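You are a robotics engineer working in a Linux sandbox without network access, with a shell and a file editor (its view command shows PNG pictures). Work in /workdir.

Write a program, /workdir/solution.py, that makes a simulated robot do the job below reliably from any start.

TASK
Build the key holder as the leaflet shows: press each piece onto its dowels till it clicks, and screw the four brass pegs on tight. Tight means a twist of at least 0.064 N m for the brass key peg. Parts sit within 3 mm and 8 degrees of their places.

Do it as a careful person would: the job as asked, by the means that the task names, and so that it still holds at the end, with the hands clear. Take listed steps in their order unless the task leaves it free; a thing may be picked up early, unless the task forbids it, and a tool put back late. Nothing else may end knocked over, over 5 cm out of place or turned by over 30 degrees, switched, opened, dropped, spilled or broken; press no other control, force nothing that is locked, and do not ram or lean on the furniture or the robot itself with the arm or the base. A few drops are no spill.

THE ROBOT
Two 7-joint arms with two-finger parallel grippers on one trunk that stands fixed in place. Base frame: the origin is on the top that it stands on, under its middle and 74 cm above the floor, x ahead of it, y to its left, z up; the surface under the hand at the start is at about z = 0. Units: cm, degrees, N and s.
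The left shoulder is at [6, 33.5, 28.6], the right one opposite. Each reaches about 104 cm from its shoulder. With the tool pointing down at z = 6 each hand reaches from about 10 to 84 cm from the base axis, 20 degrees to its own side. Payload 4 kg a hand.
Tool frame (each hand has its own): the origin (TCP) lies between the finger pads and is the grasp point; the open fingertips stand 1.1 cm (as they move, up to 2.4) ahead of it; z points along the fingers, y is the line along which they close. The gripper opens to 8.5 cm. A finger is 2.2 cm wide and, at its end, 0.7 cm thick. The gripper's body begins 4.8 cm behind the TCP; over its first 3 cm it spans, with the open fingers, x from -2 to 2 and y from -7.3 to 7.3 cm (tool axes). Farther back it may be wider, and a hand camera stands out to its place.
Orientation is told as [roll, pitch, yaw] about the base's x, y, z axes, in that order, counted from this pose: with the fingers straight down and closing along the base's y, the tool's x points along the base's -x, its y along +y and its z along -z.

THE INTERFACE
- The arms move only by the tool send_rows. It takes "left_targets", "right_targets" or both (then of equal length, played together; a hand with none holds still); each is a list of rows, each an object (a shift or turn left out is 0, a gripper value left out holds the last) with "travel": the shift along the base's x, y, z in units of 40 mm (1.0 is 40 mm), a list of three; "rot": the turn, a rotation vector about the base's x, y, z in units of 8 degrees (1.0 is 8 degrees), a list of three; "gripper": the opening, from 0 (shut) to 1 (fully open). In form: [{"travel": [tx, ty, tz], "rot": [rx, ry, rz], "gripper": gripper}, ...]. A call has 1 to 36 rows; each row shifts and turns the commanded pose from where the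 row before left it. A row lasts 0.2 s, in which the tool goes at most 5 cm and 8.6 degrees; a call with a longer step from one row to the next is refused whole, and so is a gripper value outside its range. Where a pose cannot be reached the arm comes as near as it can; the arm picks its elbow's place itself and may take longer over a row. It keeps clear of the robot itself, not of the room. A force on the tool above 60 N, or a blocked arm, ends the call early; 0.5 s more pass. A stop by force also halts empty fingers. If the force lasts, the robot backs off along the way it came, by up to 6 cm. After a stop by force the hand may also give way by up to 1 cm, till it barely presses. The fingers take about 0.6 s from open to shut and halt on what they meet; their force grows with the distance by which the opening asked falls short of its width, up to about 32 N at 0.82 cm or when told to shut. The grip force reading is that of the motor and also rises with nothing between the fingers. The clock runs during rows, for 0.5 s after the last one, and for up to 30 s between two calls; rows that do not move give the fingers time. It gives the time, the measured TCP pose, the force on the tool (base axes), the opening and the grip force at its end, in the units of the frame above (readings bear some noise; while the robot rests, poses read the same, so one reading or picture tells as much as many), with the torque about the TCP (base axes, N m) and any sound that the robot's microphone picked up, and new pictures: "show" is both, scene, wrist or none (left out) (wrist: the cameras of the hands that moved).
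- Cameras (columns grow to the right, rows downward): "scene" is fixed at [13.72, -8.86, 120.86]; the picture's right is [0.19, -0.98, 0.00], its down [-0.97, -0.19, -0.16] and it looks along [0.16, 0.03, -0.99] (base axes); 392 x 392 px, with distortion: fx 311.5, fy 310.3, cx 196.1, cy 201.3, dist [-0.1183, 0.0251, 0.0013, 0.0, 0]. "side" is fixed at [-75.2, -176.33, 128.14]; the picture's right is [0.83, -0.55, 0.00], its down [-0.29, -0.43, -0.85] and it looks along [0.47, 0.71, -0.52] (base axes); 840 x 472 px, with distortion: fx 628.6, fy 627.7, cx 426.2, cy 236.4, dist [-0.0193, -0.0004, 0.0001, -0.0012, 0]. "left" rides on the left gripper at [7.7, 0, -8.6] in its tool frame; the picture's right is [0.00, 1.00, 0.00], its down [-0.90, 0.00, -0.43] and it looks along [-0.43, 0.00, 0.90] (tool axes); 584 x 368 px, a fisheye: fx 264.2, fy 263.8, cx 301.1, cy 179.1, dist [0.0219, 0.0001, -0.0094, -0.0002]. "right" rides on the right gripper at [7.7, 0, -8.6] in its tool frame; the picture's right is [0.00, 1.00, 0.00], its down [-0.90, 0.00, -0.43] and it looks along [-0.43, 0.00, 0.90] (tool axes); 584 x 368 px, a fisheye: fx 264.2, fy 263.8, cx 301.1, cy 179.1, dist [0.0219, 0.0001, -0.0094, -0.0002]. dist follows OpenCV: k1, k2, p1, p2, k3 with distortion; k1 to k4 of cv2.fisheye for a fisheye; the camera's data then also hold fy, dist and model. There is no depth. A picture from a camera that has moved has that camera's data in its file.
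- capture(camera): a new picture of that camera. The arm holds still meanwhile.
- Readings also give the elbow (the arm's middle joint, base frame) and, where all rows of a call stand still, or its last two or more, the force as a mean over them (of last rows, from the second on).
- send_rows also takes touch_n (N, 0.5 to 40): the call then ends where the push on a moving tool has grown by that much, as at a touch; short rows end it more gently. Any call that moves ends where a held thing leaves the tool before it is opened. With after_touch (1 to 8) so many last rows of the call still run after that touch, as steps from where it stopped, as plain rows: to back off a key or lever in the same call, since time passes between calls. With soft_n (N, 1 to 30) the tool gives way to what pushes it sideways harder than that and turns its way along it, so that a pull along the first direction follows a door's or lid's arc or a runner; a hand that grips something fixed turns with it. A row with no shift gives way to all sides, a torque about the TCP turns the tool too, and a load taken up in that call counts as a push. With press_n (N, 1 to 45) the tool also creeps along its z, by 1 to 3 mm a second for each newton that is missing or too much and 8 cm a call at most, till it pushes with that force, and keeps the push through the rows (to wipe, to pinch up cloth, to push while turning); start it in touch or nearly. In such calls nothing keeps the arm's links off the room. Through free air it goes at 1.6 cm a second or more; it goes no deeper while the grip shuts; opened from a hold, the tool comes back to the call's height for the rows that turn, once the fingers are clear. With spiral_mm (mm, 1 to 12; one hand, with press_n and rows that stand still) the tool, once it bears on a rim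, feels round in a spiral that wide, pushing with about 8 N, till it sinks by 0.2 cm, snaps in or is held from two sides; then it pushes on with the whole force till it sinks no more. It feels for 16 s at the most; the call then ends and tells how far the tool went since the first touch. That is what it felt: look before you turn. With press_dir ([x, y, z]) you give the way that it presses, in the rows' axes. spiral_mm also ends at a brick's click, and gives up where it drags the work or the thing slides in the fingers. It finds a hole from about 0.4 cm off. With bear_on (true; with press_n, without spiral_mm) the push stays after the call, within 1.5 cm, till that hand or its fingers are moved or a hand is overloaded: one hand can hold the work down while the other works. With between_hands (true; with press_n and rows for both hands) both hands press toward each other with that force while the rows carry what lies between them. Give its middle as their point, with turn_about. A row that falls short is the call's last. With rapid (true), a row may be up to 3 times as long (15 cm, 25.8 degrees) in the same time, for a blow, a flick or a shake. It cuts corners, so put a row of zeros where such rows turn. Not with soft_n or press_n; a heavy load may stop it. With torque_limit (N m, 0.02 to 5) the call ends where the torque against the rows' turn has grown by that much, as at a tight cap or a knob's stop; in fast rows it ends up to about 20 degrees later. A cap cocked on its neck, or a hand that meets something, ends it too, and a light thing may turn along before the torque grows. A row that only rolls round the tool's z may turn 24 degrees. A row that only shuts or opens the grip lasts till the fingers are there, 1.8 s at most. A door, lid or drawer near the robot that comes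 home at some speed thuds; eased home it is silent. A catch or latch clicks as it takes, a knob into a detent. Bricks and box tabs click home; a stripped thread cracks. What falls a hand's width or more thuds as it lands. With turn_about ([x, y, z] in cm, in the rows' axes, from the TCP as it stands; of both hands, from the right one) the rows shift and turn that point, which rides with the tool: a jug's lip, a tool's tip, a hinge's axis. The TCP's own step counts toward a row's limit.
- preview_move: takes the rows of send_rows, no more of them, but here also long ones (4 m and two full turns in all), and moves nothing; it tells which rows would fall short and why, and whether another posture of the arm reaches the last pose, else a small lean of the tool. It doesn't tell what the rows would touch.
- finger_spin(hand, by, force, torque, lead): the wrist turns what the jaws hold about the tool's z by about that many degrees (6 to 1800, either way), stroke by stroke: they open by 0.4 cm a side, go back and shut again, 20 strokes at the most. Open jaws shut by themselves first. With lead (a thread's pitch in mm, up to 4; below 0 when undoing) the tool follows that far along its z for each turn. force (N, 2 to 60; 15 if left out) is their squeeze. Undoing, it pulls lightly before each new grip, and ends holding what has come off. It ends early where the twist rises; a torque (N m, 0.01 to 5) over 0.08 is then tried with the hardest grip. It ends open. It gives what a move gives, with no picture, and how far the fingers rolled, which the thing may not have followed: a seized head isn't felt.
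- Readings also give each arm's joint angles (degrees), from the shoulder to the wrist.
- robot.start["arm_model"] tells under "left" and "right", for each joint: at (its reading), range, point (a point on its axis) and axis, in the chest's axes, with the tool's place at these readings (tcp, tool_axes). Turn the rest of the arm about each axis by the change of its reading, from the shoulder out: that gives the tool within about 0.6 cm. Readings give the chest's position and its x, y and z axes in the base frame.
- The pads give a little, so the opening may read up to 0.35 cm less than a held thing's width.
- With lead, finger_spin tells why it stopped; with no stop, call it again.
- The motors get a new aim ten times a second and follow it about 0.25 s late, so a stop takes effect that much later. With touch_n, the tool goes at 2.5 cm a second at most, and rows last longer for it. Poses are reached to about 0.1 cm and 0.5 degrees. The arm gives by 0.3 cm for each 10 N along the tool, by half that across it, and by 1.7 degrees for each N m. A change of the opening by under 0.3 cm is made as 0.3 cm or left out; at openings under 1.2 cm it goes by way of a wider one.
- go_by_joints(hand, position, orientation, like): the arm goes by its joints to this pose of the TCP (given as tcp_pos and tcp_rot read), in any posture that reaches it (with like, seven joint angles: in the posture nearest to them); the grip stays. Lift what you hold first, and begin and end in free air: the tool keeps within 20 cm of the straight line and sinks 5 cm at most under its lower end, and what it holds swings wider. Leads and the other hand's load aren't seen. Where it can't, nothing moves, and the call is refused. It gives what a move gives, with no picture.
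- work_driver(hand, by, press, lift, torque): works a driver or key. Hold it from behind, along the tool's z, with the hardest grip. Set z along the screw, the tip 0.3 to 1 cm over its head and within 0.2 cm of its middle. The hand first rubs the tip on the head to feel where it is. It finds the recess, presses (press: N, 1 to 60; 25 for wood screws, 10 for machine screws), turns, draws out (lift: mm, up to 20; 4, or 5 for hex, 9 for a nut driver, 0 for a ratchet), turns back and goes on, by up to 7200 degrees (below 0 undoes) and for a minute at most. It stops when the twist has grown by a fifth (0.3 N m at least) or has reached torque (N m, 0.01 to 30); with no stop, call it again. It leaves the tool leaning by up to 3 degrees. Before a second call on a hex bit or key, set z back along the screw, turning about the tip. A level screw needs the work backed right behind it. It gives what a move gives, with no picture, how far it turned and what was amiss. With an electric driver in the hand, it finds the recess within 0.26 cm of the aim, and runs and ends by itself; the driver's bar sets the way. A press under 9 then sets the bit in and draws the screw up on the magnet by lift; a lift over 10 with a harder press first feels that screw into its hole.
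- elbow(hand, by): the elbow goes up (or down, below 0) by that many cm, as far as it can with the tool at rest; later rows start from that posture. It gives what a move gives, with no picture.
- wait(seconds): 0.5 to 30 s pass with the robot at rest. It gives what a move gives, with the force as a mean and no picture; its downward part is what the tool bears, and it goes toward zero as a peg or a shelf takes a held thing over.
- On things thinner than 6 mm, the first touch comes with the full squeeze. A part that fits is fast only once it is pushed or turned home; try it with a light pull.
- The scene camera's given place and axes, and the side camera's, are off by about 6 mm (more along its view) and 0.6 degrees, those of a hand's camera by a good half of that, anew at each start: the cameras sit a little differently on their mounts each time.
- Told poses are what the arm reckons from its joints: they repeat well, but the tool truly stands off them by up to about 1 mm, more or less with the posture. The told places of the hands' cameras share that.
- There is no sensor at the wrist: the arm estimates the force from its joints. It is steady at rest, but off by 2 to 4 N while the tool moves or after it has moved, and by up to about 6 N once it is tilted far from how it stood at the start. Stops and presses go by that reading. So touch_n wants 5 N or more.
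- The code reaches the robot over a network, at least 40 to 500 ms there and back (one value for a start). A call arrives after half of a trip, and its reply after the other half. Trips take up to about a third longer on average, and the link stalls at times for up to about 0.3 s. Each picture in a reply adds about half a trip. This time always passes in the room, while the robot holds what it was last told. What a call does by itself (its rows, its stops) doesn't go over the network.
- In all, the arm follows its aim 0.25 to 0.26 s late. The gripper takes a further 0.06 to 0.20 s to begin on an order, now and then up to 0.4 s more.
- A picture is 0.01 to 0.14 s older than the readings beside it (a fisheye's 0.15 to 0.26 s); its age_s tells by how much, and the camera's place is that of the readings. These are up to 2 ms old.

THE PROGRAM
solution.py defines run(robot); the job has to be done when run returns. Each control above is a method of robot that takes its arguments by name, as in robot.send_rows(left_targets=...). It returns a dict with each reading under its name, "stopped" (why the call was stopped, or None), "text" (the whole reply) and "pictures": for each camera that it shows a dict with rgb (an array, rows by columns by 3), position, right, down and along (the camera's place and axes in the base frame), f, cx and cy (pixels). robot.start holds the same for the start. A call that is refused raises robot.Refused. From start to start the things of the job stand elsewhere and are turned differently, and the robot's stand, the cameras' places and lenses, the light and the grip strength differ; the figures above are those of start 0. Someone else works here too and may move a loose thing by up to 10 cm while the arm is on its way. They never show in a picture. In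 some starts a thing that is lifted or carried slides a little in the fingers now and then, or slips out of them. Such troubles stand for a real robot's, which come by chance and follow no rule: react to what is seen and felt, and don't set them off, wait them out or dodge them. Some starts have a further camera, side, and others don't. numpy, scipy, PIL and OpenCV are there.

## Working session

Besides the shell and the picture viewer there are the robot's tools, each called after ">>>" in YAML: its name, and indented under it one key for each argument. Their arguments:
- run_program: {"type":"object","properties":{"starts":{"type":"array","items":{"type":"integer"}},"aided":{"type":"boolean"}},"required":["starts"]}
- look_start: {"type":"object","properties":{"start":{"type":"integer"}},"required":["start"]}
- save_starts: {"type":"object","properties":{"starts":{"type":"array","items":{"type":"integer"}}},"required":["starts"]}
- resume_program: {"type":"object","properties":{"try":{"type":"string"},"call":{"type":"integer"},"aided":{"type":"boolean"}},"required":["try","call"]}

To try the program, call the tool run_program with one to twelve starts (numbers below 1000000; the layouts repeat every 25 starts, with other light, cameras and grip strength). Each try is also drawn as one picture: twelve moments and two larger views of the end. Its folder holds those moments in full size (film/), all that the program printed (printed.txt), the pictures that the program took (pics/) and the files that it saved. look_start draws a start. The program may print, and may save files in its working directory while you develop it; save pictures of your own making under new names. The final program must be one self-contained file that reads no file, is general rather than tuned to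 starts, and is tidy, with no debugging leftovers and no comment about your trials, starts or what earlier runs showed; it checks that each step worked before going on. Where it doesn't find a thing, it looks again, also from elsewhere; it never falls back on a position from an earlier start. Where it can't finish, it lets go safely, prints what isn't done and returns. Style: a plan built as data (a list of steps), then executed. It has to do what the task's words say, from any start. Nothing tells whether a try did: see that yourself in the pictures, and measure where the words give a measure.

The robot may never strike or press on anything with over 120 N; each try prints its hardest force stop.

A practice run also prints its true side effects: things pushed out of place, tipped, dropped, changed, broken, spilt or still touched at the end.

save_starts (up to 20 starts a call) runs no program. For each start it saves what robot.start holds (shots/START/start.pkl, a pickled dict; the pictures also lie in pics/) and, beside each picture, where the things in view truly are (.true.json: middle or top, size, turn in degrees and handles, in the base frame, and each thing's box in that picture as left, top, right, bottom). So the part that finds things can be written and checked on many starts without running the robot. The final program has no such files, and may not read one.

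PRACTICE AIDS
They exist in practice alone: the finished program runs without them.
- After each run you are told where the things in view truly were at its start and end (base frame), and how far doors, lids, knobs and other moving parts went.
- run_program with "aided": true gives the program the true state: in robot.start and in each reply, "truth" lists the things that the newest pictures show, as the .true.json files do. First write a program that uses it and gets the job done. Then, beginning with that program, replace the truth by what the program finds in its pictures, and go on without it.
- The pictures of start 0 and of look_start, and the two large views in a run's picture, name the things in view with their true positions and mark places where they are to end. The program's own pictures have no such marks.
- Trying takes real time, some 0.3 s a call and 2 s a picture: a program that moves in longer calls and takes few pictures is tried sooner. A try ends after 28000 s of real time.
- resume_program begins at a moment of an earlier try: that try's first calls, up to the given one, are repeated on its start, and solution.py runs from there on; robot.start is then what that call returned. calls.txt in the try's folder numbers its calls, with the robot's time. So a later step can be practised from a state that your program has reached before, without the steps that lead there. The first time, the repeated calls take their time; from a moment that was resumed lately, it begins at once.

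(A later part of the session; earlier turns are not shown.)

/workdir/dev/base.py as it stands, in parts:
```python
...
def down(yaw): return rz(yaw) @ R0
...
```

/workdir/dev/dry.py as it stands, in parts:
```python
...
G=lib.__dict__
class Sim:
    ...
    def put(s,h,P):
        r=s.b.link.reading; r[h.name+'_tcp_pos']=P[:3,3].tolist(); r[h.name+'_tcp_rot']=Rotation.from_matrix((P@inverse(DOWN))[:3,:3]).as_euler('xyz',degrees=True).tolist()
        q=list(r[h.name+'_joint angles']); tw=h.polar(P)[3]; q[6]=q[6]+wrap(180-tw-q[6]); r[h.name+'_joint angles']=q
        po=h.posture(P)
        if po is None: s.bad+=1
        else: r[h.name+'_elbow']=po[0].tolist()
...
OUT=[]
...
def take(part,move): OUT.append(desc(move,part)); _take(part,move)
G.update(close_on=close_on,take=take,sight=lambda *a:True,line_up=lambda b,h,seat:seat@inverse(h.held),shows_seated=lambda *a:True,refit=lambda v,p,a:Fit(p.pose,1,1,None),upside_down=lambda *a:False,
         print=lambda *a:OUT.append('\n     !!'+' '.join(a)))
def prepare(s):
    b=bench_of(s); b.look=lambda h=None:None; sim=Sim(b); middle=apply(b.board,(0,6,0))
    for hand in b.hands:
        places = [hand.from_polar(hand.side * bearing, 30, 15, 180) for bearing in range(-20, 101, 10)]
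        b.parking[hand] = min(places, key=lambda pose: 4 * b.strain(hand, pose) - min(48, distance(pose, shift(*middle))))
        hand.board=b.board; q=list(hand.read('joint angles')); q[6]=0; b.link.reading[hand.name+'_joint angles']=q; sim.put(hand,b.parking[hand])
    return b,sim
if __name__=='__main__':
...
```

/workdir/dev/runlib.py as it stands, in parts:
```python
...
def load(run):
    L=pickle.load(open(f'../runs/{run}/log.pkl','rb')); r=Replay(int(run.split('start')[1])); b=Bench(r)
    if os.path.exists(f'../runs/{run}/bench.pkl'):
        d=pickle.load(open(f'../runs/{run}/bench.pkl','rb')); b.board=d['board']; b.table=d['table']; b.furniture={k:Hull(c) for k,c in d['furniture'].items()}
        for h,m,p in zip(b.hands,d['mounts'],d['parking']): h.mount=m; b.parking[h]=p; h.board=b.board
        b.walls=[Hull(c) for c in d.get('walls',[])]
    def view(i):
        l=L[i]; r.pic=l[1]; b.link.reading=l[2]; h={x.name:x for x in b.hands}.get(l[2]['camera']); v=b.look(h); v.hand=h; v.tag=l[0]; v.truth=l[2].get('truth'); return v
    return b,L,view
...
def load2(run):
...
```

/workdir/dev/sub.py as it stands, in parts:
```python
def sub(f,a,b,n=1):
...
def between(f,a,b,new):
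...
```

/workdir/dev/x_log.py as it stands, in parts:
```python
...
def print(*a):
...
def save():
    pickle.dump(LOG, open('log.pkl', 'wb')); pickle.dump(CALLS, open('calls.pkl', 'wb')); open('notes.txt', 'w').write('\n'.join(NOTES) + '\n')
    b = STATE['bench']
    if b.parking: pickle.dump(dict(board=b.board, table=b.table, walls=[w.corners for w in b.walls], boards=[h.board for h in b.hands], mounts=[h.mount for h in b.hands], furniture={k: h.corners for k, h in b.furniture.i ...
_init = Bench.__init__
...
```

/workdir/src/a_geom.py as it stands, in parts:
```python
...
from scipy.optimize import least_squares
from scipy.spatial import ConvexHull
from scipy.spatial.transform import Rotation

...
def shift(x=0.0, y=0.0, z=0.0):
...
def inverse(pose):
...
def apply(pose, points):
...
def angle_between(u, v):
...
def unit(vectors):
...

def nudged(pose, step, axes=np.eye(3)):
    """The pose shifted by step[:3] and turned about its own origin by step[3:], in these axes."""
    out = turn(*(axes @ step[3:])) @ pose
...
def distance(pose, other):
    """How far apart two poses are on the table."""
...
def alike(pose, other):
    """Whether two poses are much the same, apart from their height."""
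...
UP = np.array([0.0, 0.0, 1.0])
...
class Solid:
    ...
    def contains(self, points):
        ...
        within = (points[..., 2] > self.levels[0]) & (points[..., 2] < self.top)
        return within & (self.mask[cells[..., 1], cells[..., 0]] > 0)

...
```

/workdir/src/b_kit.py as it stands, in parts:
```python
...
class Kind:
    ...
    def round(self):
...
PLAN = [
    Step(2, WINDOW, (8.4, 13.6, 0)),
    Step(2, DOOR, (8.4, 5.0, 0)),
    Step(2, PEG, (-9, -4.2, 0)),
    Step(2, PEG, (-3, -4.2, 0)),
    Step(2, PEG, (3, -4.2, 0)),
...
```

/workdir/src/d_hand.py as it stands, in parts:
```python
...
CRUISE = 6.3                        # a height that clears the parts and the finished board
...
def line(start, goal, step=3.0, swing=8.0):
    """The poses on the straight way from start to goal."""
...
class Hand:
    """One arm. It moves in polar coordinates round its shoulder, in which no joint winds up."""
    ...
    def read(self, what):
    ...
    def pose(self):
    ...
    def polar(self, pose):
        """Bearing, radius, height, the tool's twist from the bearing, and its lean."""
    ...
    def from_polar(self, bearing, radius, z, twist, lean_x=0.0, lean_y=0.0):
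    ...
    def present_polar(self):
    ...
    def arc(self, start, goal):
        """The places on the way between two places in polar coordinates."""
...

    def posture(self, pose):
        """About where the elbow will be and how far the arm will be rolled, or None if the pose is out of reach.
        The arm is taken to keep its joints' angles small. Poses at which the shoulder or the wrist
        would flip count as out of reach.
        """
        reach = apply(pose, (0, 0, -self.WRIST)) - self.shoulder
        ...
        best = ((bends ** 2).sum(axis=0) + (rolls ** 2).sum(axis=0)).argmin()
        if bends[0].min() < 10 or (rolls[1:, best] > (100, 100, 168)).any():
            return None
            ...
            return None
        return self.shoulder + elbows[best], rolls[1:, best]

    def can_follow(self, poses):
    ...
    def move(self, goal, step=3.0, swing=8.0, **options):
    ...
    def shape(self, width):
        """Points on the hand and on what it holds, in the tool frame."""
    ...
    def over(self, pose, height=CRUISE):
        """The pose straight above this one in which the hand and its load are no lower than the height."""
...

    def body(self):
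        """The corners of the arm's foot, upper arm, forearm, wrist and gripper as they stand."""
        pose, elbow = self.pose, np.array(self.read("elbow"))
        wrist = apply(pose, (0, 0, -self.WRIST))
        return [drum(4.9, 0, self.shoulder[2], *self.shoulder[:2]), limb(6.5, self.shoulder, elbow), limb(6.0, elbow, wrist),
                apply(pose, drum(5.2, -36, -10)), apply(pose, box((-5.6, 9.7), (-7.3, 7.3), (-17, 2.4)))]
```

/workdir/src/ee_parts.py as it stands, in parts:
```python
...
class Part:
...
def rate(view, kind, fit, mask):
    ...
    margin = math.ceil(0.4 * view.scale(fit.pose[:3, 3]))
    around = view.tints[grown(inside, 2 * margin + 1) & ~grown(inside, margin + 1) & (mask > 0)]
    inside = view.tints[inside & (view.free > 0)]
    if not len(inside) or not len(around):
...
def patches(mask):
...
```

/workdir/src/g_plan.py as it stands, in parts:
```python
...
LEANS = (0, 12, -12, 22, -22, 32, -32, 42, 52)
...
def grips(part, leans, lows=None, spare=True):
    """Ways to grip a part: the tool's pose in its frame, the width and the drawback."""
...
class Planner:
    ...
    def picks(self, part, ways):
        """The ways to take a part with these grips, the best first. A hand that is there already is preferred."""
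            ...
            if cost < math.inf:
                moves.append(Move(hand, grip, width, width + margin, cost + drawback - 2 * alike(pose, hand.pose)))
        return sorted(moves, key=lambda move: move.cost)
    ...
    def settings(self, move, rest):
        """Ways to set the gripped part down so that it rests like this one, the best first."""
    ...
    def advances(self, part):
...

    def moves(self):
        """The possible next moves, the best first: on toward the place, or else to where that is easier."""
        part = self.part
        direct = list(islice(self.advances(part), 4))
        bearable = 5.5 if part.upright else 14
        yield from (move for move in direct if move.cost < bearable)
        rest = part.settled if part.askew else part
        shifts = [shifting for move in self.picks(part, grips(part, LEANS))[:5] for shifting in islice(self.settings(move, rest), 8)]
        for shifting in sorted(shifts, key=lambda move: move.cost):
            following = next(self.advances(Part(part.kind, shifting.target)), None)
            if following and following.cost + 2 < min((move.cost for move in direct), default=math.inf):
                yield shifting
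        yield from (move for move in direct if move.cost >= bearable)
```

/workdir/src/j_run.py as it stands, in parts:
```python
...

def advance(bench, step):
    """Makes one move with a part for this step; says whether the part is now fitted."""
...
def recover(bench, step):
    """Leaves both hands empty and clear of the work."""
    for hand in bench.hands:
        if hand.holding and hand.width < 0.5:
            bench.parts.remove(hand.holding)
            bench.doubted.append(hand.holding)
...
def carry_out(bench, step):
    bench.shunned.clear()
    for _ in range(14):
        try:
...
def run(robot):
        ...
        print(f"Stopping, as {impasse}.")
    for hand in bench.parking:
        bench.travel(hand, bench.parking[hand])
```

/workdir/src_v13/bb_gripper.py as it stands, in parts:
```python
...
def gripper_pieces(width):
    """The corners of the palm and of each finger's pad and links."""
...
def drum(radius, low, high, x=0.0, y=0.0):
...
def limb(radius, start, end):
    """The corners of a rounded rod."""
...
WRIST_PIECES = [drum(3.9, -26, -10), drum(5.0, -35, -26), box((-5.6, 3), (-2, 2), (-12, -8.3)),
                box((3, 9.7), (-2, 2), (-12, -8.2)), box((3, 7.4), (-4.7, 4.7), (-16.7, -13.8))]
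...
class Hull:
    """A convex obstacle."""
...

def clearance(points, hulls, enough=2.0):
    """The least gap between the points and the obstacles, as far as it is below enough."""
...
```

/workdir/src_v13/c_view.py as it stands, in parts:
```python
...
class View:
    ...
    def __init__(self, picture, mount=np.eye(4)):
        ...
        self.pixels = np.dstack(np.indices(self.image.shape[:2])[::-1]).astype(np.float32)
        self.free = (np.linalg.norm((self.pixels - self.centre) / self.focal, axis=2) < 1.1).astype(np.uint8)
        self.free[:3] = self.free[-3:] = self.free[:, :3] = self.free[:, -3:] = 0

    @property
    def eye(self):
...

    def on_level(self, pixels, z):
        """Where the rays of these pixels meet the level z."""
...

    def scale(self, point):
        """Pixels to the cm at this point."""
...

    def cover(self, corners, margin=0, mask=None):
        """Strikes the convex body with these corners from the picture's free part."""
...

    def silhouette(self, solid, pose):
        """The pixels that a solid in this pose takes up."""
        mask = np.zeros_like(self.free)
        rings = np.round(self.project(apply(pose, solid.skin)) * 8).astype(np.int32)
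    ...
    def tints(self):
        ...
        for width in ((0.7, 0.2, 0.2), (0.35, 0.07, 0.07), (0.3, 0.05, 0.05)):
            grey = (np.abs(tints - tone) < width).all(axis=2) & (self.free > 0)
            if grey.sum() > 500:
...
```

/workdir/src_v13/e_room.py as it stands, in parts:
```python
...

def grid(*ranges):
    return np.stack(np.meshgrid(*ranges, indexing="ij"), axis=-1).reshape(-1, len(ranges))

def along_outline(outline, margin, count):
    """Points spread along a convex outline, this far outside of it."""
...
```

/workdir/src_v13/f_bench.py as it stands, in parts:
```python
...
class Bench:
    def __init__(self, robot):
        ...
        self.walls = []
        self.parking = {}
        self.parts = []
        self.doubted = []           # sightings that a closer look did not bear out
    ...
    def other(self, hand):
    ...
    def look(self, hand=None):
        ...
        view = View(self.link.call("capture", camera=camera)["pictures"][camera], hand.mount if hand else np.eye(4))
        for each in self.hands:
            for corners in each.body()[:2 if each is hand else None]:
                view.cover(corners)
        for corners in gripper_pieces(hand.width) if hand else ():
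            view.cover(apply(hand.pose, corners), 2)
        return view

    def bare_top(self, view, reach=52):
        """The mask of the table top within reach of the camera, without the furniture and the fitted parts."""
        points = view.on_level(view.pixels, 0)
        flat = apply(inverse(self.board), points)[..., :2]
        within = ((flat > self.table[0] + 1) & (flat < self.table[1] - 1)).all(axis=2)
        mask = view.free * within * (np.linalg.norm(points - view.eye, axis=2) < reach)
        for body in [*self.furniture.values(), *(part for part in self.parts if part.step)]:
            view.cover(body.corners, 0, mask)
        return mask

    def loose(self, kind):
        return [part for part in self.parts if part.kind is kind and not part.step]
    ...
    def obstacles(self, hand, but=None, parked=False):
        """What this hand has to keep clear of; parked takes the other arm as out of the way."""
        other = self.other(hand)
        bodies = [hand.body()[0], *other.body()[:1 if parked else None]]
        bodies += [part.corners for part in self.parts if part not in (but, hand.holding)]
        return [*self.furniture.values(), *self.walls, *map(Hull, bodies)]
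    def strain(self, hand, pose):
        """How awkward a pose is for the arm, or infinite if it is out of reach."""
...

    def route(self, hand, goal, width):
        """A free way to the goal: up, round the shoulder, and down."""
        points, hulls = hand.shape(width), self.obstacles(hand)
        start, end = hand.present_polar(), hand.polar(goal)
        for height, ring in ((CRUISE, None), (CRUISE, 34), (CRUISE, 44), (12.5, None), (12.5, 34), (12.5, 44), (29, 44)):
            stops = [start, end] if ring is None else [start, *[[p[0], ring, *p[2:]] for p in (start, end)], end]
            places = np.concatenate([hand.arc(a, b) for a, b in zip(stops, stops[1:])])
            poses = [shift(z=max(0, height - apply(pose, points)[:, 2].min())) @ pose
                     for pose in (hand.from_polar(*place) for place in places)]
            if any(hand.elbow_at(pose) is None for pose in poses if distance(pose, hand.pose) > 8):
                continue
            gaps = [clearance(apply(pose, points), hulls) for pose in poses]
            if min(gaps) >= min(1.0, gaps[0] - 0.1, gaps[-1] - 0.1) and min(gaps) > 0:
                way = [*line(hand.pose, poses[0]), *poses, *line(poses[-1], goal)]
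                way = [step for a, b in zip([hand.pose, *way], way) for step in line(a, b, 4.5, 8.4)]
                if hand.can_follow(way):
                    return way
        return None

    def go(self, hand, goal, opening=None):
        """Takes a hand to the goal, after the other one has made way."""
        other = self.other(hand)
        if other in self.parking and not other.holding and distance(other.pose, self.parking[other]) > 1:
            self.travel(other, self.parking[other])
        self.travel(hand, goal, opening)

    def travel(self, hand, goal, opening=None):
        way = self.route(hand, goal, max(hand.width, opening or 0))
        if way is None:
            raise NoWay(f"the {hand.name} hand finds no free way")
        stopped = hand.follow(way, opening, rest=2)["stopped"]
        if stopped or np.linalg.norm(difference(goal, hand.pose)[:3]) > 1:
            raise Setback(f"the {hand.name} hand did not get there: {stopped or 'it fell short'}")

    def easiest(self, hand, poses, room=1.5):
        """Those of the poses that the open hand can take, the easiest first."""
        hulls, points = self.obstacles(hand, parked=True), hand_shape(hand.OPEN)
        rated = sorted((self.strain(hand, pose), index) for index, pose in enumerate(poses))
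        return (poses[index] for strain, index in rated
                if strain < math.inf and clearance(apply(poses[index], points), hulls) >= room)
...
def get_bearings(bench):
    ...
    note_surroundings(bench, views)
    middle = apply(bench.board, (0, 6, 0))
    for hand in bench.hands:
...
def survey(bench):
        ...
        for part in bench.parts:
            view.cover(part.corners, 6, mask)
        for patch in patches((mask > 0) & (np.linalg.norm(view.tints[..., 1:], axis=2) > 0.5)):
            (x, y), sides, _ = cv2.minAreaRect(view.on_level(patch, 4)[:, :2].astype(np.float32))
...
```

View /workdir/pics/m.png

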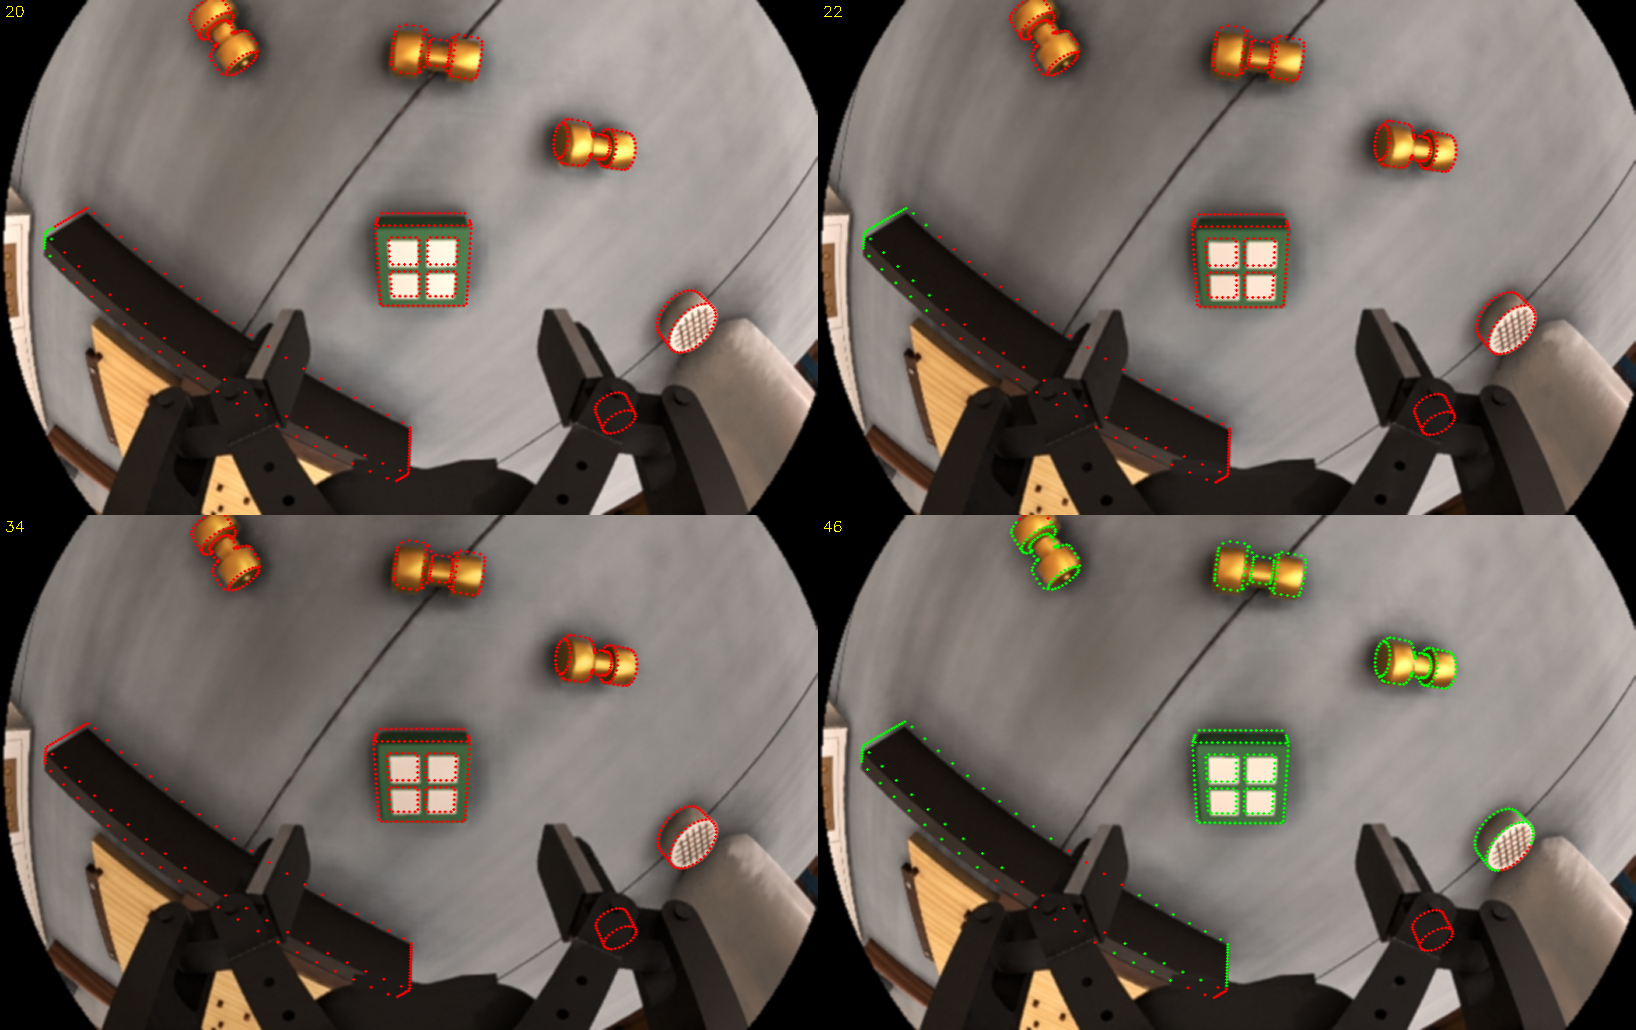

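```bash
cd /workdir/dev; cat > t53.py <<'EOF'
from runlib import *
b,L,view=load2('014_start3'); v=view(20); print([h.pose[:3,3] for h in b.hands],v.eye)
for h in b.hands:
    for n,c in enumerate(h.body()):
        m=np.ones_like(v.free); v.cover(c,0,m); print(h.name,n,round(1-m.mean(),2),round(clearance(v.eye[None],[Hull(c)],30),1),end=' | ')
print()
for run in ('012_start0','013_start2','014_start3'):
    C=pickle.load(open(f'../runs/{run}/calls.pkl','rb')); t0=None
    for k,(tag,c,a,r) in enumerate(C):
        if c!='send_rows': continue
        h='right' if 'right_targets' in a else 'left'
        if a[h+'_targets'][0].get('gripper')==0: t0=r['time']; p0=np.array(r[h+'_tcp_pos']); F=r[h+'_gripper_force']
        if 'left the tool' in (r['stopped'] or ''): print(run,k,tag,h,'after %.1f s'%(r['time']-t0),'F',F,np.array(r[h+'_tcp_pos'])-p0,r['stopped'][:20],len(a[h+'_targets']))
EOF
python t53.py
```

```text
[array([ 30.3 , -25.93,   7.14]), array([ 34.18, -43.25,  15.01])] [ 35.362 -32.221  16.57 ]
left 0 0.0 30 | left 1 0.0 30 | left 2 0.0 16.2 | left 3 0.0 2.8 | left 4 0.97 -1.7 | right 0 0.05 23.8 | right 1 0.0 25.5 | right 2 0.0 25.4 | right 3 0.0 8.5 | right 4 0.93 3.5 | 
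012_start0 75  right after 3.0 s F 31.7 [14.03 24.33  6.29] stopped in row 12 (r 21
013_start2 79 lower right after 6.5 s F 42.7 [ 4.21 29.92  3.51] stopped in row 4 (ri 4
014_start3 290  right after 4.8 s F 22.5 [ 10.09 -11.5    7.99] stopped in row 13 (r 25
014_start3 314  right after 5.2 s F 22.8 [25.96 39.4   5.1 ] stopped in row 16 (r 17
```

```bash
cd /workdir/dev; python - <<'EOF'
from sub import *
between('src/c_view.py','    def on_level','    def scale','''    def rays(self, pixels):
        """The directions of these pixels in the camera's frame."""
        flat = (pixels - self.centre) / self.focal
        angle = np.interp(np.linalg.norm(flat, axis=-1, keepdims=True), self.radii, self.ANGLES)
        return np.concatenate([unit(flat) * np.sin(angle), np.cos(angle)], axis=-1)

    @cached_property
    def all_rays(self):
        return self.rays(self.pixels).astype(np.float32)

    def on_level(self, pixels, z):
        """Where the rays of these pixels meet the level z."""
        rays = self.rays(pixels) @ self.pose[:3, :3].T
        return self.eye + rays * (z - self.eye[2]) / np.minimum(rays[..., 2:], -0.05)

''')
between('src/c_view.py','    def cover','    def silhouette','''    def hidden_by(self, corners, margin=0.0):
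        """The pixels whose rays meet the convex body with these corners, grown by the margin."""
        corners = apply(inverse(self.pose), corners)
        middle = corners.mean(axis=0)
        radius = np.linalg.norm(corners - middle, axis=1).max() + 2 * margin
        pixels = self.all_rays @ middle > (math.sqrt(middle @ middle - radius ** 2) if middle @ middle > radius ** 2 else -math.inf)
        planes = Hull(corners).planes.astype(np.float32)
        slopes = planes[:, :3] @ self.all_rays[pixels].T + 1e-12
        depths = (margin - planes[:, 3:]) / slopes
        pixels[pixels] = np.where(slopes < 0, depths, 0).max(axis=0) < np.where(slopes > 0, depths, 1e6).min(axis=0)
        return pixels

''')
sub('src/c_view.py','''        self.free = (np.linalg.norm((self.pixels - self.centre) / self.focal, axis=2) < 1.1).astype(np.uint8)
        self.free[:3] = self.free[-3:] = self.free[:, :3] = self.free[:, -3:] = 0
''','''        self.free = np.linalg.norm((self.pixels - self.centre) / self.focal, axis=2) < 1.1
        self.free[:3] = self.free[-3:] = self.free[:, :3] = self.free[:, -3:] = False
''')
sub('src/c_view.py','mask = np.zeros_like(self.free)','mask = np.zeros(self.free.shape, np.uint8)')
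sub('src/c_view.py','[cells[..., 1], cells[..., 0]] > 0','[cells[..., 1], cells[..., 0]]')
sub('src/c_view.py','(self.free > 0)','self.free')
sub('src/ee_parts.py','(mask > 0)','mask',0); sub('src/ee_parts.py','(view.free > 0)','view.free',0)
between('src/d_hand.py','    def body',None,'''    def body(self):
        """The corners of the arm's foot, upper arm and forearm, and of the pieces of its wrist and gripper."""
        pose, elbow = self.pose, np.array(self.read("elbow"))
        return [drum(4.9, 0, self.shoulder[2], *self.shoulder[:2]), limb(6.5, self.shoulder, elbow),
                limb(6.0, elbow, apply(pose, (0, 0, -self.WRIST))),
                *(apply(pose, piece) for piece in WRIST_PIECES + gripper_pieces(self.width))]
''')
between('src/f_bench.py','        for each in self.hands:\n            for corners in each.body()','    def loose','''        for each in self.hands:
            for corners in each.body()[:2 if each is hand else None]:
                view.free &= ~view.hidden_by(corners, 0.3 if hand else 1.5)
        for corners in gripper_pieces(hand.width) if hand else ():
            view.free &= ~view.hidden_by(apply(hand.pose, corners), 0.07)
        return view

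    def bare_top(self, view, reach=52):
        """The mask of the table top within reach of the camera, without the furniture and the fitted parts."""
        points = view.on_level(view.pixels, 0)
        flat = apply(inverse(self.board), points)[..., :2]
        within = ((flat > self.table[0] + 1) & (flat < self.table[1] - 1)).all(axis=2)
        mask = view.free & within & (np.linalg.norm(points - view.eye, axis=2) < reach)
        for body in [*self.furniture.values(), *(part for part in self.parts if part.step)]:
            mask &= ~view.hidden_by(body.corners)
        return mask

''')
sub('src/f_bench.py','''            view.cover(part.corners, 6, mask)
        for patch in patches((mask > 0) & ''','''            mask &= ~view.hidden_by(part.corners, 0.7)
        for patch in patches(mask & ''')
sub('src/f_bench.py','        self.parking = {}\n','')
between('src/f_bench.py','    def route','    def travel','''    def route(self, hand, goal, width):
        """A free way to the goal: up, round the shoulder, and down."""
        points, hulls = hand.shape(width), self.obstacles(hand)
        start, end = hand.present_polar(), hand.polar(goal)
        for height, ring in ((CRUISE, None), (CRUISE, 34), (CRUISE, 44), (12.5, None), (12.5, 34), (12.5, 44), (29, 44)):
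            stops = [start, end] if ring is None else [start, *[[p[0], ring, p[2], p[3], 0, 0] for p in (start, end)], end]
            places = np.concatenate([hand.arc(a, b) for a, b in zip(stops, stops[1:])])
            poses = [shift(z=max(0, height - apply(pose, points)[:, 2].min())) @ pose
                     for pose in (hand.from_polar(*place) for place in places)]
            if any(hand.posture(pose, 10) is None for pose in poses if distance(pose, hand.pose) > 8):
                continue
            room = np.array([gaps(apply(pose, points), hulls) for pose in [hand.pose, *poses, goal]])
            if (room >= np.minimum(1.0, np.minimum(room[0], np.maximum(room[-1], 0.2)) - 0.1)).all():
                way = [*line(hand.pose, poses[0]), *poses, *line(poses[-1], goal)]
                way = [step for a, b in zip([hand.pose, *way], way) for step in line(a, b, 4.5, 8.4)]
                if hand.can_follow(way):
                    return way
        return None

    def make_way(self, hand, points):
        """Takes an arm away from these points, if it is near them."""
        def room(pose):
            return min(40, cdist(np.linspace(hand.shoulder[:2], pose[:2, 3], 6), np.array(points)[:, :2]).min())

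        if room(hand.pose) < 32:
            poses = [hand.from_polar(hand.side * bearing, radius, 15, 180) for bearing, radius in grid(range(-45, 101, 15), (30, 45, 60))]
            poses = [pose for pose in self.easiest(hand, poses) if room(pose) > room(hand.pose) + 2]
            for pose in sorted(poses, key=lambda pose: 2 * self.strain(hand, pose) - room(pose) + 0.05 * distance(pose, hand.pose))[:6]:
                with suppress(NoWay):
                    return self.travel(hand, pose)

    def go(self, hand, goal, opening=None):
        """Takes a hand to the goal, after the other one has made way."""
        if not self.other(hand).holding:
            way = [hand.from_polar(*place)[:3, 3] for place in np.linspace(hand.present_polar(), hand.polar(goal), 8)]
            self.make_way(self.other(hand), [*way, *np.linspace(hand.shoulder, goal[:3, 3], 6)])
        self.travel(hand, goal, opening)

''')
between('src/f_bench.py','    middle = apply(bench.board, (0, 6, 0))','    for hand in bench.hands:\n        views += calib','')
between('src/bb_gripper.py','def clearance',None,'''def gaps(points, hulls, enough=2.0):
    """The gap between the points and each of the obstacles, as far as it is below enough."""
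    found, low, high = np.full(len(hulls), enough), points.min(axis=0) - enough, points.max(axis=0) + enough
    for index, hull in enumerate(hulls):
        if (low < hull.high).all() and (high > hull.low).all():
            near = points[((points > hull.low - enough) & (points < hull.high + enough)).all(axis=1)]
            found[index] = (near @ hull.planes[:, :3].T + hull.planes[:, 3]).max(axis=1).min(initial=enough)
    return found


def clearance(points, hulls, enough=2.0):
    return gaps(points, hulls, enough).min(initial=enough)
''')
sub('src/a_geom.py','from scipy.spatial.transform','from scipy.spatial.distance import cdist\nfrom scipy.spatial.transform')
sub('src/d_hand.py','def posture(self, pose):','def posture(self, pose, leeway=0):')
sub('src/d_hand.py','''        would flip count as out of reach.
''','''        would come near to flipping count as out of reach; leeway lets them come nearer.
''')
between('src/d_hand.py','        if bends[0].min()','        return self.shoulder + elbows[best]','''        if bends[0].min() < 10 - leeway / 2 or (rolls[1:, best] > (100 + leeway, 100 + leeway, 168 + leeway / 2)).any():
            return None
        if not min(22, 5 + angle_between(pose[:3, 2], -UP)) - leeway / 2 < bends[2, best] < 110:
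            return None
''')
sub('src/g_plan.py','- 2 * alike(pose, hand.pose)))','- 2 * (part is self.part and alike(pose, hand.pose))))')
between('src/j_run.py','    for hand in bench.parking',None,'''    for hand in bench.hands:
        bench.make_way(hand, [apply(bench.board, (0, 6, 0))])
''')
sub('dev/x_log.py','if b.parking: pickle','if b.table is not None: pickle'); sub('dev/x_log.py',', parking=[b.parking.get(h) for h in b.hands]','')
sub('dev/runlib.py',"for h,m,p in zip(b.hands,d['mounts'],d['parking']): h.mount=m; b.parking[h]=p; h.board=b.board","for h,m in zip(b.hands,d['mounts']): h.mount=m; h.board=b.board")
between('dev/dry.py','        places = [hand.from','    return b,sim','''        hand.board=b.board; q=list(hand.read('joint angles')); q[6]=0; b.link.reading[hand.name+'_joint angles']=q; sim.put(hand,hand.from_polar(0,35,19,180))
''')
sub('dev/dry.py','po=h.posture(P)','po=h.posture(P,10)')
sub('dev/dry.py',"G.update(","G.update(ATTEMPTS=3,")
sub('src/j_run.py','range(14)','range(ATTEMPTS)'); sub('src/j_run.py','def advance(','ATTEMPTS = 14\n\n\ndef advance(')
EOF
sed -i 's/G.update(ATTEMPTS=3,/G.update(ATTEMPTS=5,/' dry.py; grep -n "cover(" ../src/*.py; (OMP_NUM_THREADS=1 timeout 400 python dry.py 0 3 6 > /tmp/d1.txt 2>&1 &  OMP_NUM_THREADS=1 timeout 400 python dry.py 13 1 > /tmp/d2.txt 2>&1; wait); cat /tmp/d1.txt /tmp/d2.txt | cut -c1-250 | head -50
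```

```text
../src/j_run.py:31:def recover(bench, step):
../src/j_run.py:47:            recover(bench, step)
   0 brass peg bad 4 Sr(r30 t144 l20>t241 @28,-61 c6) Fr(r36 t163 l0>t120 low1.90 x-0.0 sw120 c-2)
   0 pot bad 0 Sl(r18 t189 l22>t185 @38,50 c2) 
     !!Trying again, as the left hand finds no free way. Fl(r36 t152 l0>t138 low0.65 x0.0 c-2)
layout 0 moves 25 rows time 428 cpu 40
   3 brass peg bad 6 Sr(r39 t205 l20>t239 @40,-48 c7) Fr(r37 t176 l0>t117 low1.90 x-0.0 sw120 c-0)
   3 sieve bad 0 
     !!Trying again, as no hand can get at the sieve. 
     !!Trying again, as no hand can get at the sieve. 
     !!Trying again, as no hand can get at the sieve. 
     !!Trying again, as no hand can get at the sieve. 
     !!Trying again, as no hand can get at the sieve. IMPASSE
layout 3 moves 31 rows time 453 cpu 76
layout 6 moves 26 rows time 456 cpu 58
   13 brass peg bad 0 Sl(r48 t210 l0>t145 @42,-21 c5) Sl(r55 t240 l0>t148 @48,-21 c4) Sr(r23 t128 l12>t189 @44,-39 c0) Sr(r37 t288 l20>t250 @38,-48 c8) Fr(r36 t172 l0>t123 low1.90 x0.0 sw120 c0)
   13 brass peg bad 3 Sr(r43 t102 l20>t242 @38,-48 c8) Fr(r36 t179 l0>t119 low1.90 x-0.0 sw120 c-0)
   13 shelf bad 0 
     !!Trying again, as no hand can get at the shelf. 
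     !!Trying again, as no hand can get at the shelf. 
     !!Trying again, as no hand can get at the shelf. 
     !!Trying again, as no hand can get at the shelf. 
     !!Trying again, as no hand can get at the shelf. IMPASSE
layout 13 moves 29 rows time 436 cpu 89
   1 brass peg bad 0 Sr(r40 t146 l0>t206 @43,-47 c-2) Sr(r39 t206 l0>t114 @43,-47 c-2) Sr(r39 t293 l20>t244 @52,-44 c7) Fr(r48 t182 l0>t119 low1.90 x-0.0 sw120 c-2)
   1 shelf bad 0 Hr(r64 t227 l0 c-0) 
     !!Trying again, as the hands cannot meet. 
     !!Trying again, as the shelf is not to be made out. 
     !!Trying again, as the shelf is not to be made out. 
     !!Trying again, as the shelf is not to be made out. 
     !!Trying again, as the shelf is not to be made out. IMPASSE
layout 1 moves 31 rows time 661 cpu 121
```

```bash
cd /workdir/dev; cat > dbg.py <<'EOF'
from dry import *
import builtins
_route=Bench.route; N=[0]
def why(h,pose):
    reach = apply(pose, (0, 0, -h.WRIST)) - h.shoulder; span=np.linalg.norm(reach)
    if not 25.3<span<72.4: return 'span%.0f'%span
    src=sys.settrace; loc={}
    def tr(f,e,a):
        if e=='return': loc.update(f.f_locals)
        return tr
    sys.settrace(lambda f,e,a: tr if f.f_code.co_name=='posture' else None); h.posture(pose,10); sys.settrace(None)
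    return 'q2min%.0f rolls%s q6 %.0f'%(loc['bends'][0].min(),loc['rolls'][1:,loc['best']].round(),loc['bends'][2,loc['best']])
def route(self,hand,goal,width):
    w=_route(self,hand,goal,width)
    if w is None and N[0]<int(os.environ.get('N',2)):
        N[0]+=1
        points, hulls = hand.shape(width), self.obstacles(hand); start, end = hand.present_polar(), hand.polar(goal)
        builtins.print('NOWAY',hand.name,start.round(),end.round(),'other',self.other(hand).present_polar().round())
        for height, ring in ((CRUISE, None), (CRUISE, 34), (CRUISE, 44), (12.5, 44)):
            stops = [start, end] if ring is None else [start, *[[p[0], ring, p[2], p[3], 0, 0] for p in (start, end)], end]
            places = np.concatenate([hand.arc(a, b) for a, b in zip(stops, stops[1:])])
            poses = [shift(z=max(0, height - apply(pose, points)[:, 2].min())) @ pose for pose in (hand.from_polar(*place) for place in places)]
            bad=[p for p in poses if distance(p,hand.pose)>8 and hand.posture(p,10) is None]
            room = np.array([gaps(apply(pose, points), hulls) for pose in [hand.pose, *poses, goal]])
            v=np.argwhere(room < np.minimum(1.0, np.minimum(room[0], np.maximum(room[-1], 0.2)) - 0.1))
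            builtins.print('  ',height,ring,len(bad),(hand.polar(bad[0]).round(),why(hand,bad[0])) if bad else '',[(int(v[v[:,1]==k][0,0]),len(room),((hulls[k].low+hulls[k].high)/2).round().tolist(),round(float(room[:,k].min()),1)) for k in set(v[:,1])][:2])
    return w
Bench.route=route
_sight=G['sight']
def sight(b,h,p): OUT.append('see:%s%s'%(h.name[0],h.polar(h.pose).round().astype(int).tolist())); return True
s=int(sys.argv[1]); upto=sys.argv[2]; b,sim=prepare(s); G['ATTEMPTS']=2
for step in PLAN:
    OUT.clear()
    if step.kind.name.split()[-1]==upto:
        G['sight']=sight
        try: carry_out(b,step)
        except Impasse: builtins.print(' '.join(OUT)[:900]); break
        builtins.print(' '.join(OUT)[:600])
    elif not any(p.step and p.kind.name.split()[-1]==upto for p in b.parts):
        p=b.loose(step.kind)[0]; p.pose=b.board@step.seat; p.step=step
EOF
python dbg.py 0 pot; python dbg.py 3 sieve; python dbg.py 13 shelf; python dbg.py 1 shelf
```

```text
NOWAY left [ 54.  18.   3. 189.  -3.  22.] [ 28.  37.   9. 185.  -2.  22.] other [  0.  35.  19. 180.  -0.   0.]
   6.3 None 0  [(3, 10, [53.0, 84.0, 50.0], 0.4)]
   6.3 34 0  [(4, 18, [53.0, 84.0, 50.0], -4.1)]
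   6.3 44 0  [(2, 21, [53.0, 84.0, 50.0], -12.3)]
   12.5 44 0  [(2, 21, [53.0, 84.0, 50.0], -12.3)]
NOWAY left [ 54.  18.   9. 189.  -3.  22.] [ 28.  37.   9. 182.  -1.  22.] other [  0.  35.  19. 180.  -0.   0.]
   6.3 None 0  [(3, 10, [53.0, 84.0, 50.0], 0.7)]
   6.3 34 0  [(4, 18, [53.0, 84.0, 50.0], -4.1)]
   6.3 44 0  [(2, 21, [53.0, 84.0, 50.0], -12.3)]
   12.5 44 0  [(2, 21, [53.0, 84.0, 50.0], -12.3)]
see:l[54, 18, 7, 189, -3, 22] Sl(r18 t189 l22>t185 @38,50 c2) 
     !!Trying again, as the left hand finds no free way. see:l[28, 36, 8, 152, 0, 0] Fl(r36 t152 l0>t138 low0.65 x0.0 c-2)
NOWAY left [  0.  35.  19. 180.   0.   0.] [-83.  67.   7. 275. -22.  -2.] other [ 45.  45.  15. 180.   0.   0.]
   6.3 None 0  [(14, 28, [30.0, -11.0, 56.0], -1.1), (13, 28, [38.0, -1.0, 33.0], -0.9)]
   6.3 34 0  [(16, 28, [-1.0, 0.0, 9.0], 0.8), (23, 28, [14.0, -27.0, 47.0], 0.3)]
   6.3 44 0  [(25, 31, [14.0, -27.0, 47.0], -1.2), (12, 31, [30.0, -11.0, 56.0], -4.7)]
   12.5 44 0  [(24, 31, [14.0, -27.0, 47.0], -3.6), (12, 31, [30.0, -11.0, 56.0], -4.8)]
NOWAY left [  0.  35.  19. 180.   0.   0.] [-83.  67.   7. 275. -22.  -2.] other [ 45.  45.  15. 180.   0.   0.]
   6.3 None 0  [(14, 28, [30.0, -11.0, 56.0], -1.1), (13, 28, [38.0, -1.0, 33.0], -0.9)]
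   6.3 34 0  [(16, 28, [-1.0, 0.0, 9.0], 0.8), (23, 28, [14.0, -27.0, 47.0], 0.3)]
   6.3 44 0  [(25, 31, [14.0, -27.0, 47.0], -1.2), (12, 31, [30.0, -11.0, 56.0], -4.7)]
   12.5 44 0  [(24, 31, [14.0, -27.0, 47.0], -3.6), (12, 31, [30.0, -11.0, 56.0], -4.8)]

     !!Trying again, as no hand can get at the sieve. 
     !!Trying again, as no hand can get at the sieve.
NOWAY right [ 78.  66.   3. 345.   0.  -0.] [ 60.  53.  12. 180. -45.   0.] other [ 75.  30.  15. 180.   0.   0.]
   6.3 None 0  [(7, 23, [10.0, 37.0, 49.0], -0.3)]
   6.3 34 0  [(9, 38, [-1.0, 0.0, 9.0], 1.0), (36, 38, [10.0, 37.0, 49.0], -0.2)]
   6.3 44 0  [(34, 36, [10.0, 37.0, 49.0], -0.2)]
   12.5 44 0  [(34, 36, [10.0, 37.0, 49.0], -0.2)]
NOWAY right [ 78.  66.   3. 345.   0.  -0.] [ 55.  44.  12. 155. -41. -19.] other [ 75.  30.  15. 180.   0.   0.]
   6.3 None 0  [(1, 26, [10.0, 37.0, 49.0], 0.6)]
   6.3 34 0  [(9, 40, [-1.0, 0.0, 9.0], 1.0), (1, 40, [10.0, 37.0, 49.0], 0.6)]
   6.3 44 0  [(1, 38, [10.0, 37.0, 49.0], 0.6)]
   12.5 44 0  [(1, 38, [10.0, 37.0, 49.0], 0.4)]
see:r[78, 66, 7, 345, 0, 0] Hr(r66 t345 l0 c9) 
     !!Trying again, as the hands cannot meet. see:r[25, 39, 8, 175, 0, 0] see:r[25, 39, 7, 175, 0, 0] see:r[25, 39, 7, 175, 0, 0] see:r[25, 39, 7, 175, 0, 0] see:r[25, 39, 7, 175, 0, 0] see:r[25, 39, 7, 175, 0, 0] see:r[25, 39, 7, 175, 0, 0] see:r[25, 39, 7, 175, 0, 0] 
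     !!Trying again, as the shelf is not to be made out.
NOWAY left [ 60.  30.  15. 180.   0.   0.] [-59.  54.  15. 159.  42. -16.] other [ 39.  42.  12. 119.  22.  39.]
   6.3 None 0  [(22, 31, [51.0, -4.0, 25.0], -3.4), (23, 31, [46.0, -7.0, 19.0], -1.0)]
   6.3 34 0  [(3, 31, [56.0, 90.0, 50.0], 0.1)]
   6.3 44 0  [(2, 38, [56.0, 90.0, 50.0], -8.6), (25, 38, [51.0, -4.0, 25.0], 0.1)]
   12.5 44 0  [(2, 38, [56.0, 90.0, 50.0], -8.6), (25, 38, [51.0, -4.0, 25.0], 0.1)]
NOWAY left [ 60.  30.  15. 180.   0.   0.] [-64.  53.  15. 184.  45.   3.] other [ 46.  37.  12. 106.  12.  43.]
   6.3 None 0  [(24, 31, [22.0, -26.0, 40.0], -5.2), (17, 31, [44.0, -7.0, 43.0], -4.6)]
   6.3 34 0  [(3, 32, [56.0, 90.0, 50.0], 0.1), (29, 32, [22.0, -26.0, 40.0], -4.6)]
   6.3 44 0  [(2, 39, [56.0, 90.0, 50.0], -8.6), (34, 39, [22.0, -26.0, 40.0], -4.6)]
   12.5 44 0  [(2, 39, [56.0, 90.0, 50.0], -8.6), (34, 39, [22.0, -26.0, 40.0], -4.6)]
see:r[68, 64, 7, 227, 0, 0] Hr(r64 t227 l0 c-0) 
     !!Trying again, as the hands cannot meet. see:r[15, 39, 8, 195, 0, 0] see:r[15, 39, 7, 195, 0, 0] see:r[15, 39, 7, 195, 0, 0] see:r[15, 39, 7, 195, 0, 0] see:r[15, 39, 7, 195, 0, 0] see:r[15, 39, 7, 195, 0, 0] see:r[15, 39, 7, 195, 0, 0] see:r[15, 39, 7, 195, 0, 0] 
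     !!Trying again, as the shelf is not to be made out.
```

```bash
cd /workdir/dev; python - <<'EOF'
from sub import *
between('src/f_bench.py','    def route','    def go','''    def route(self, hand, goal, width):
        """A free way to the goal: up, round the shoulder by way of as few stops as need be, and down."""
        points, hulls = hand.shape(width), self.obstacles(hand)
        at_start, at_goal = (gaps(apply(pose, points), hulls) for pose in (hand.pose, goal))
        needed = np.minimum(1.0, np.minimum(at_start, np.maximum(at_goal, 0.2)) - 0.1)
        awkward = hand.posture(hand.pose, 10) is None

        def free(place):
            pose = hand.over(hand.from_polar(*place))
            in_reach = hand.posture(pose, 10) is not None or awkward and distance(pose, hand.pose) < 12
            return in_reach and (gaps(apply(pose, points), hulls) >= needed).all()

        ends = np.array([hand.present_polar(), hand.polar(goal)])
        if (at_goal >= needed).all():
            for places in islice(hand.ways(ends, free), 3):
                poses = [hand.pose, *(hand.over(hand.from_polar(*place)) for place in places), goal]
                way = [pose for a, b in zip(poses, poses[1:]) for pose in line(a, b, 4.5, 8.4)]
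                if hand.can_follow(way):
                    return way
        return None

    def make_way(self, hand, points):
        """Takes an arm away from these points, if it is near them."""
        def nearness(pose):
            arm = np.linspace(hand.shoulder[:2], pose[:2, 3], 5)[2:]
            return np.maximum(0, 36 - cdist(arm, np.array(points)[:, :2]).min(axis=1)).sum()

        if nearness(hand.pose) > 6:
            poses = [hand.from_polar(hand.side * bearing, radius, 15, twist)
                     for bearing, radius, twist in grid(range(-45, 106, 15), (30, 45, 60), (180, 260))]
            poses = [pose for pose in self.easiest(hand, poses) if nearness(pose) < nearness(hand.pose) - 4]
            for pose in sorted(poses, key=lambda pose: nearness(pose) + 3 * self.strain(hand, pose) + 0.1 * distance(pose, hand.pose))[:4]:
                with suppress(NoWay):
                    return self.travel(hand, pose)

''')
sub('src/f_bench.py','''        bodies = [hand.body()[0], *other.body()[:1 if parked else None]]
''','''        arm = other.body()
        bodies = [hand.body()[0], *([arm[0], limb(8.5, other.shoulder, other.shoulder + 15 * UP)] if parked else arm)]
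''')
sub('src/d_hand.py','''    def posture(''','''    def ways(self, ends, free):
        """Ways between two places in polar coordinates on which all places are free, the shortest first."""
        stops = np.r_[ends, ends + (0, 0, 8, 0, 0, 0),
                      grid(self.side * np.arange(-80, 81, 20), (33, 45, 57), (9, 21), np.unique([*ends[:, 3], 180]), [0], [0])]
        bearing, radius, z, twist, *lean = np.moveaxis(stops[:, None] - stops, 2, 0)
        travel = np.linalg.norm([np.radians(bearing) * (stops[:, None, 1] + stops[:, 1]) / 2, radius, z], axis=0)
        lengths = 12 + travel + np.linalg.norm([bearing + self.side * twist, *lean], axis=0) / 3

        @lru_cache(maxsize=None)
        def passable(a, b):
            return all(map(free, self.arc(stops[a], stops[b])[::-1 if b == 1 else 1]))

        for _ in range(300):
            onward, legs = dijkstra(lengths.T, indices=1, return_predecessors=True)[1], []
            if onward[0] < 0:
                return
            while not legs or legs[-1][1] != 1:
                last = legs[-1][1] if legs else 0
                legs.append((last, onward[last]))
            blocked = next((leg for leg in legs if not passable(*leg)), None)
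            if blocked is None:
                yield np.concatenate([self.arc(stops[a], stops[b]) for a, b in legs])
            lengths[blocked or legs[-1]] = math.inf
            if blocked and not free(stops[blocked[1]]):
                lengths[:, blocked[1]] = math.inf

    def posture(''')
sub('src/a_geom.py','from scipy.spatial import ConvexHull','from scipy.sparse.csgraph import dijkstra\nfrom scipy.spatial import ConvexHull')
s=open('../src/e_room.py').read(); i=s.index('def grid'); j=s.index('def along_outline'); g=s[i:j]; open('../src/e_room.py','w').write(s[:i]+s[j:])
sub('src/a_geom.py','def nudged(',g+'def nudged(')
between('src/g_plan.py','    def moves',None,'''    def moves(self):
        """The possible next moves, the best first: on toward the place, or else to where that is easier."""
        part = self.part
        direct = list(islice(self.advances(part), 4))
        bearable = 5.5 if part.upright else 13
        yield from (move for move in direct if move.cost < bearable)
        awkward = [(move.cost, move) for move in direct if move.cost >= bearable]
        rest = part.settled if part.askew else part
        shifts = [shifting for move in self.picks(part, grips(part, LEANS))[:5] for shifting in islice(self.settings(move, rest), 8)]
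        for shifting in sorted(shifts, key=lambda move: move.cost):
            following = next(self.advances(Part(part.kind, shifting.target)), None)
            if following and following.cost + 2 < min((move.cost for move in direct), default=math.inf):
                if following.cost < bearable:
                    yield shifting
                else:
                    awkward.append((following.cost + 2 + shifting.cost / 4, shifting))
        yield from (move for _, move in sorted(awkward, key=lambda entry: entry[0]))
''')
sub('src/h_take.py','''            with suppress(NoWay):
                bench.go(move.hand, lookout, Hand.OPEN)
                break
''','''            with suppress(NoWay):
                bench.go(move.hand, lookout, Hand.OPEN)
                break
            bench.shunned.append((move.hand, lookout))
''')
EOF
(OMP_NUM_THREADS=1 timeout 500 python dry.py 0 3 10 > /tmp/d1.txt 2>&1 &  OMP_NUM_THREADS=1 timeout 500 python dry.py 13 1 22 > /tmp/d2.txt 2>&1; wait); cat /tmp/d1.txt /tmp/d2.txt | cut -c1-250 | head -50
```

```text
   0 pestle bad 0 
     !!Trying again, as no hand can get at the pestle. Sl(r20 t200 l12>t171 @41,41 c1) Fl(r36 t170 l0>t233 low0.65 x0.0 c-2)
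layout 0 moves 26 rows time 423 cpu 49
   3 sieve bad 0 
     !!Trying again, as no hand can get at the sieve. Sl(r67 t109 l42>t232 @49,-27 c9) Fr(r44 t191 l0>t184 low0.35 x0.0 c-2)
layout 3 moves 28 rows time 474 cpu 62
   10 brass peg bad 0 Sr(r24 t133 l20>t248 @35,-24 c8) Sr(r38 t115 l0>t185 @29,-13 c-1) Sl(r52 t101 l20>t252 @29,-13 c9) Fl(r52 t190 l0>t238 low1.90 x-0.0 sw120 c-1)
Traceback (most recent call last):
  File "/workdir/dev/dry.py", line 42, in <module>
    try: carry_out(b,step)
         ~~~~~~~~~^^^^^^^^
  File "/workdir/src/j_run.py", line 48, in carry_out
    if advance(bench, step):
       ~~~~~~~^^^^^^^^^^^^^
  File "/workdir/src/j_run.py", line 21, in advance
    (screw_on if step.kind is PEG else press_on)(bench, move, step)
    ~~~~~~~~~~~~~~~~~~~~~~~~~~~~~~~~~~~~~~~~~~~~^^^^^^^^^^^^^^^^^^^
  File "/workdir/src/i_fit.py", line 99, in press_on
    if not any(engage(bench, hand, seat, 14) for seat in (move.target, spun(move.target, -move.swing))):
           ~~~^^^^^^^^^^^^^^^^^^^^^^^^^^^^^^^^^^^^^^^^^^^^^^^^^^^^^^^^^^^^^^^^^^^^^^^^^^^^^^^^^^^^^^^^^
  File "/workdir/src/i_fit.py", line 99, in <genexpr>
    if not any(engage(bench, hand, seat, 14) for seat in (move.target, spun(move.target, -move.swing))):
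               ~~~~~~^^^^^^^^^^^^^^^^^^^^^^^
  File "/workdir/src/i_fit.py", line 58, in engage
    level, clicks = lower(bench, hand, seat), bench.link.clicks
                    ~~~~~^^^^^^^^^^^^^^^^^^^
  File "/workdir/src/i_fit.py", line 35, in lower
    if part.step and clearance(apply(seat, solid.skin), [Hull(part.corners)]) < 0.5]
                     ~~~~~~~~~^^^^^^^^^^^^^^^^^^^^^^^^^^^^^^^^^^^^^^^^^^^^^^^
  File "/workdir/src/bb_gripper.py", line 86, in clearance
    return gaps(points, hulls, enough).min(initial=enough)
           ~~~~^^^^^^^^^^^^^^^^^^^^^^^
  File "/workdir/src/bb_gripper.py", line 80, in gaps
    near = points[((points > hull.low - enough) & (points < hull.high + enough)).all(axis=1)]
           ~~~~~~^^^^^^^^^^^^^^^^^^^^^^^^^^^^^^^^^^^^^^^^^^^^^^^^^^^^^^^^^^^^^^^^^^^^^^^^^^^^
IndexError: boolean index did not match indexed array along axis 1; size of axis is 10 but size of corresponding boolean axis is 3
   13 brass peg bad 0 Sl(r48 t210 l0>t145 @42,-21 c5) Sl(r55 t240 l0>t148 @48,-21 c4) Sr(r23 t128 l12>t128 @44,-39 c0) Sr(r37 t288 l20>t255 @50,-48 c9) Fr(r47 t178 l0>t123 low1.90 x-0.0 sw120 c0)
layout 13 moves 26 rows time 470 cpu 81
layout 1 moves 25 rows time 432 cpu 51
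   22 door bad 0 
     !!Trying again, as no hand can get at the door. 
     !!Trying again, as no hand can get at the door. 
     !!Trying again, as no hand can get at the door. 
     !!Trying again, as no hand can get at the door. 
     !!Trying again, as no hand can get at the door. IMPASSE
layout 22 moves 28 rows time 397 cpu 57
```

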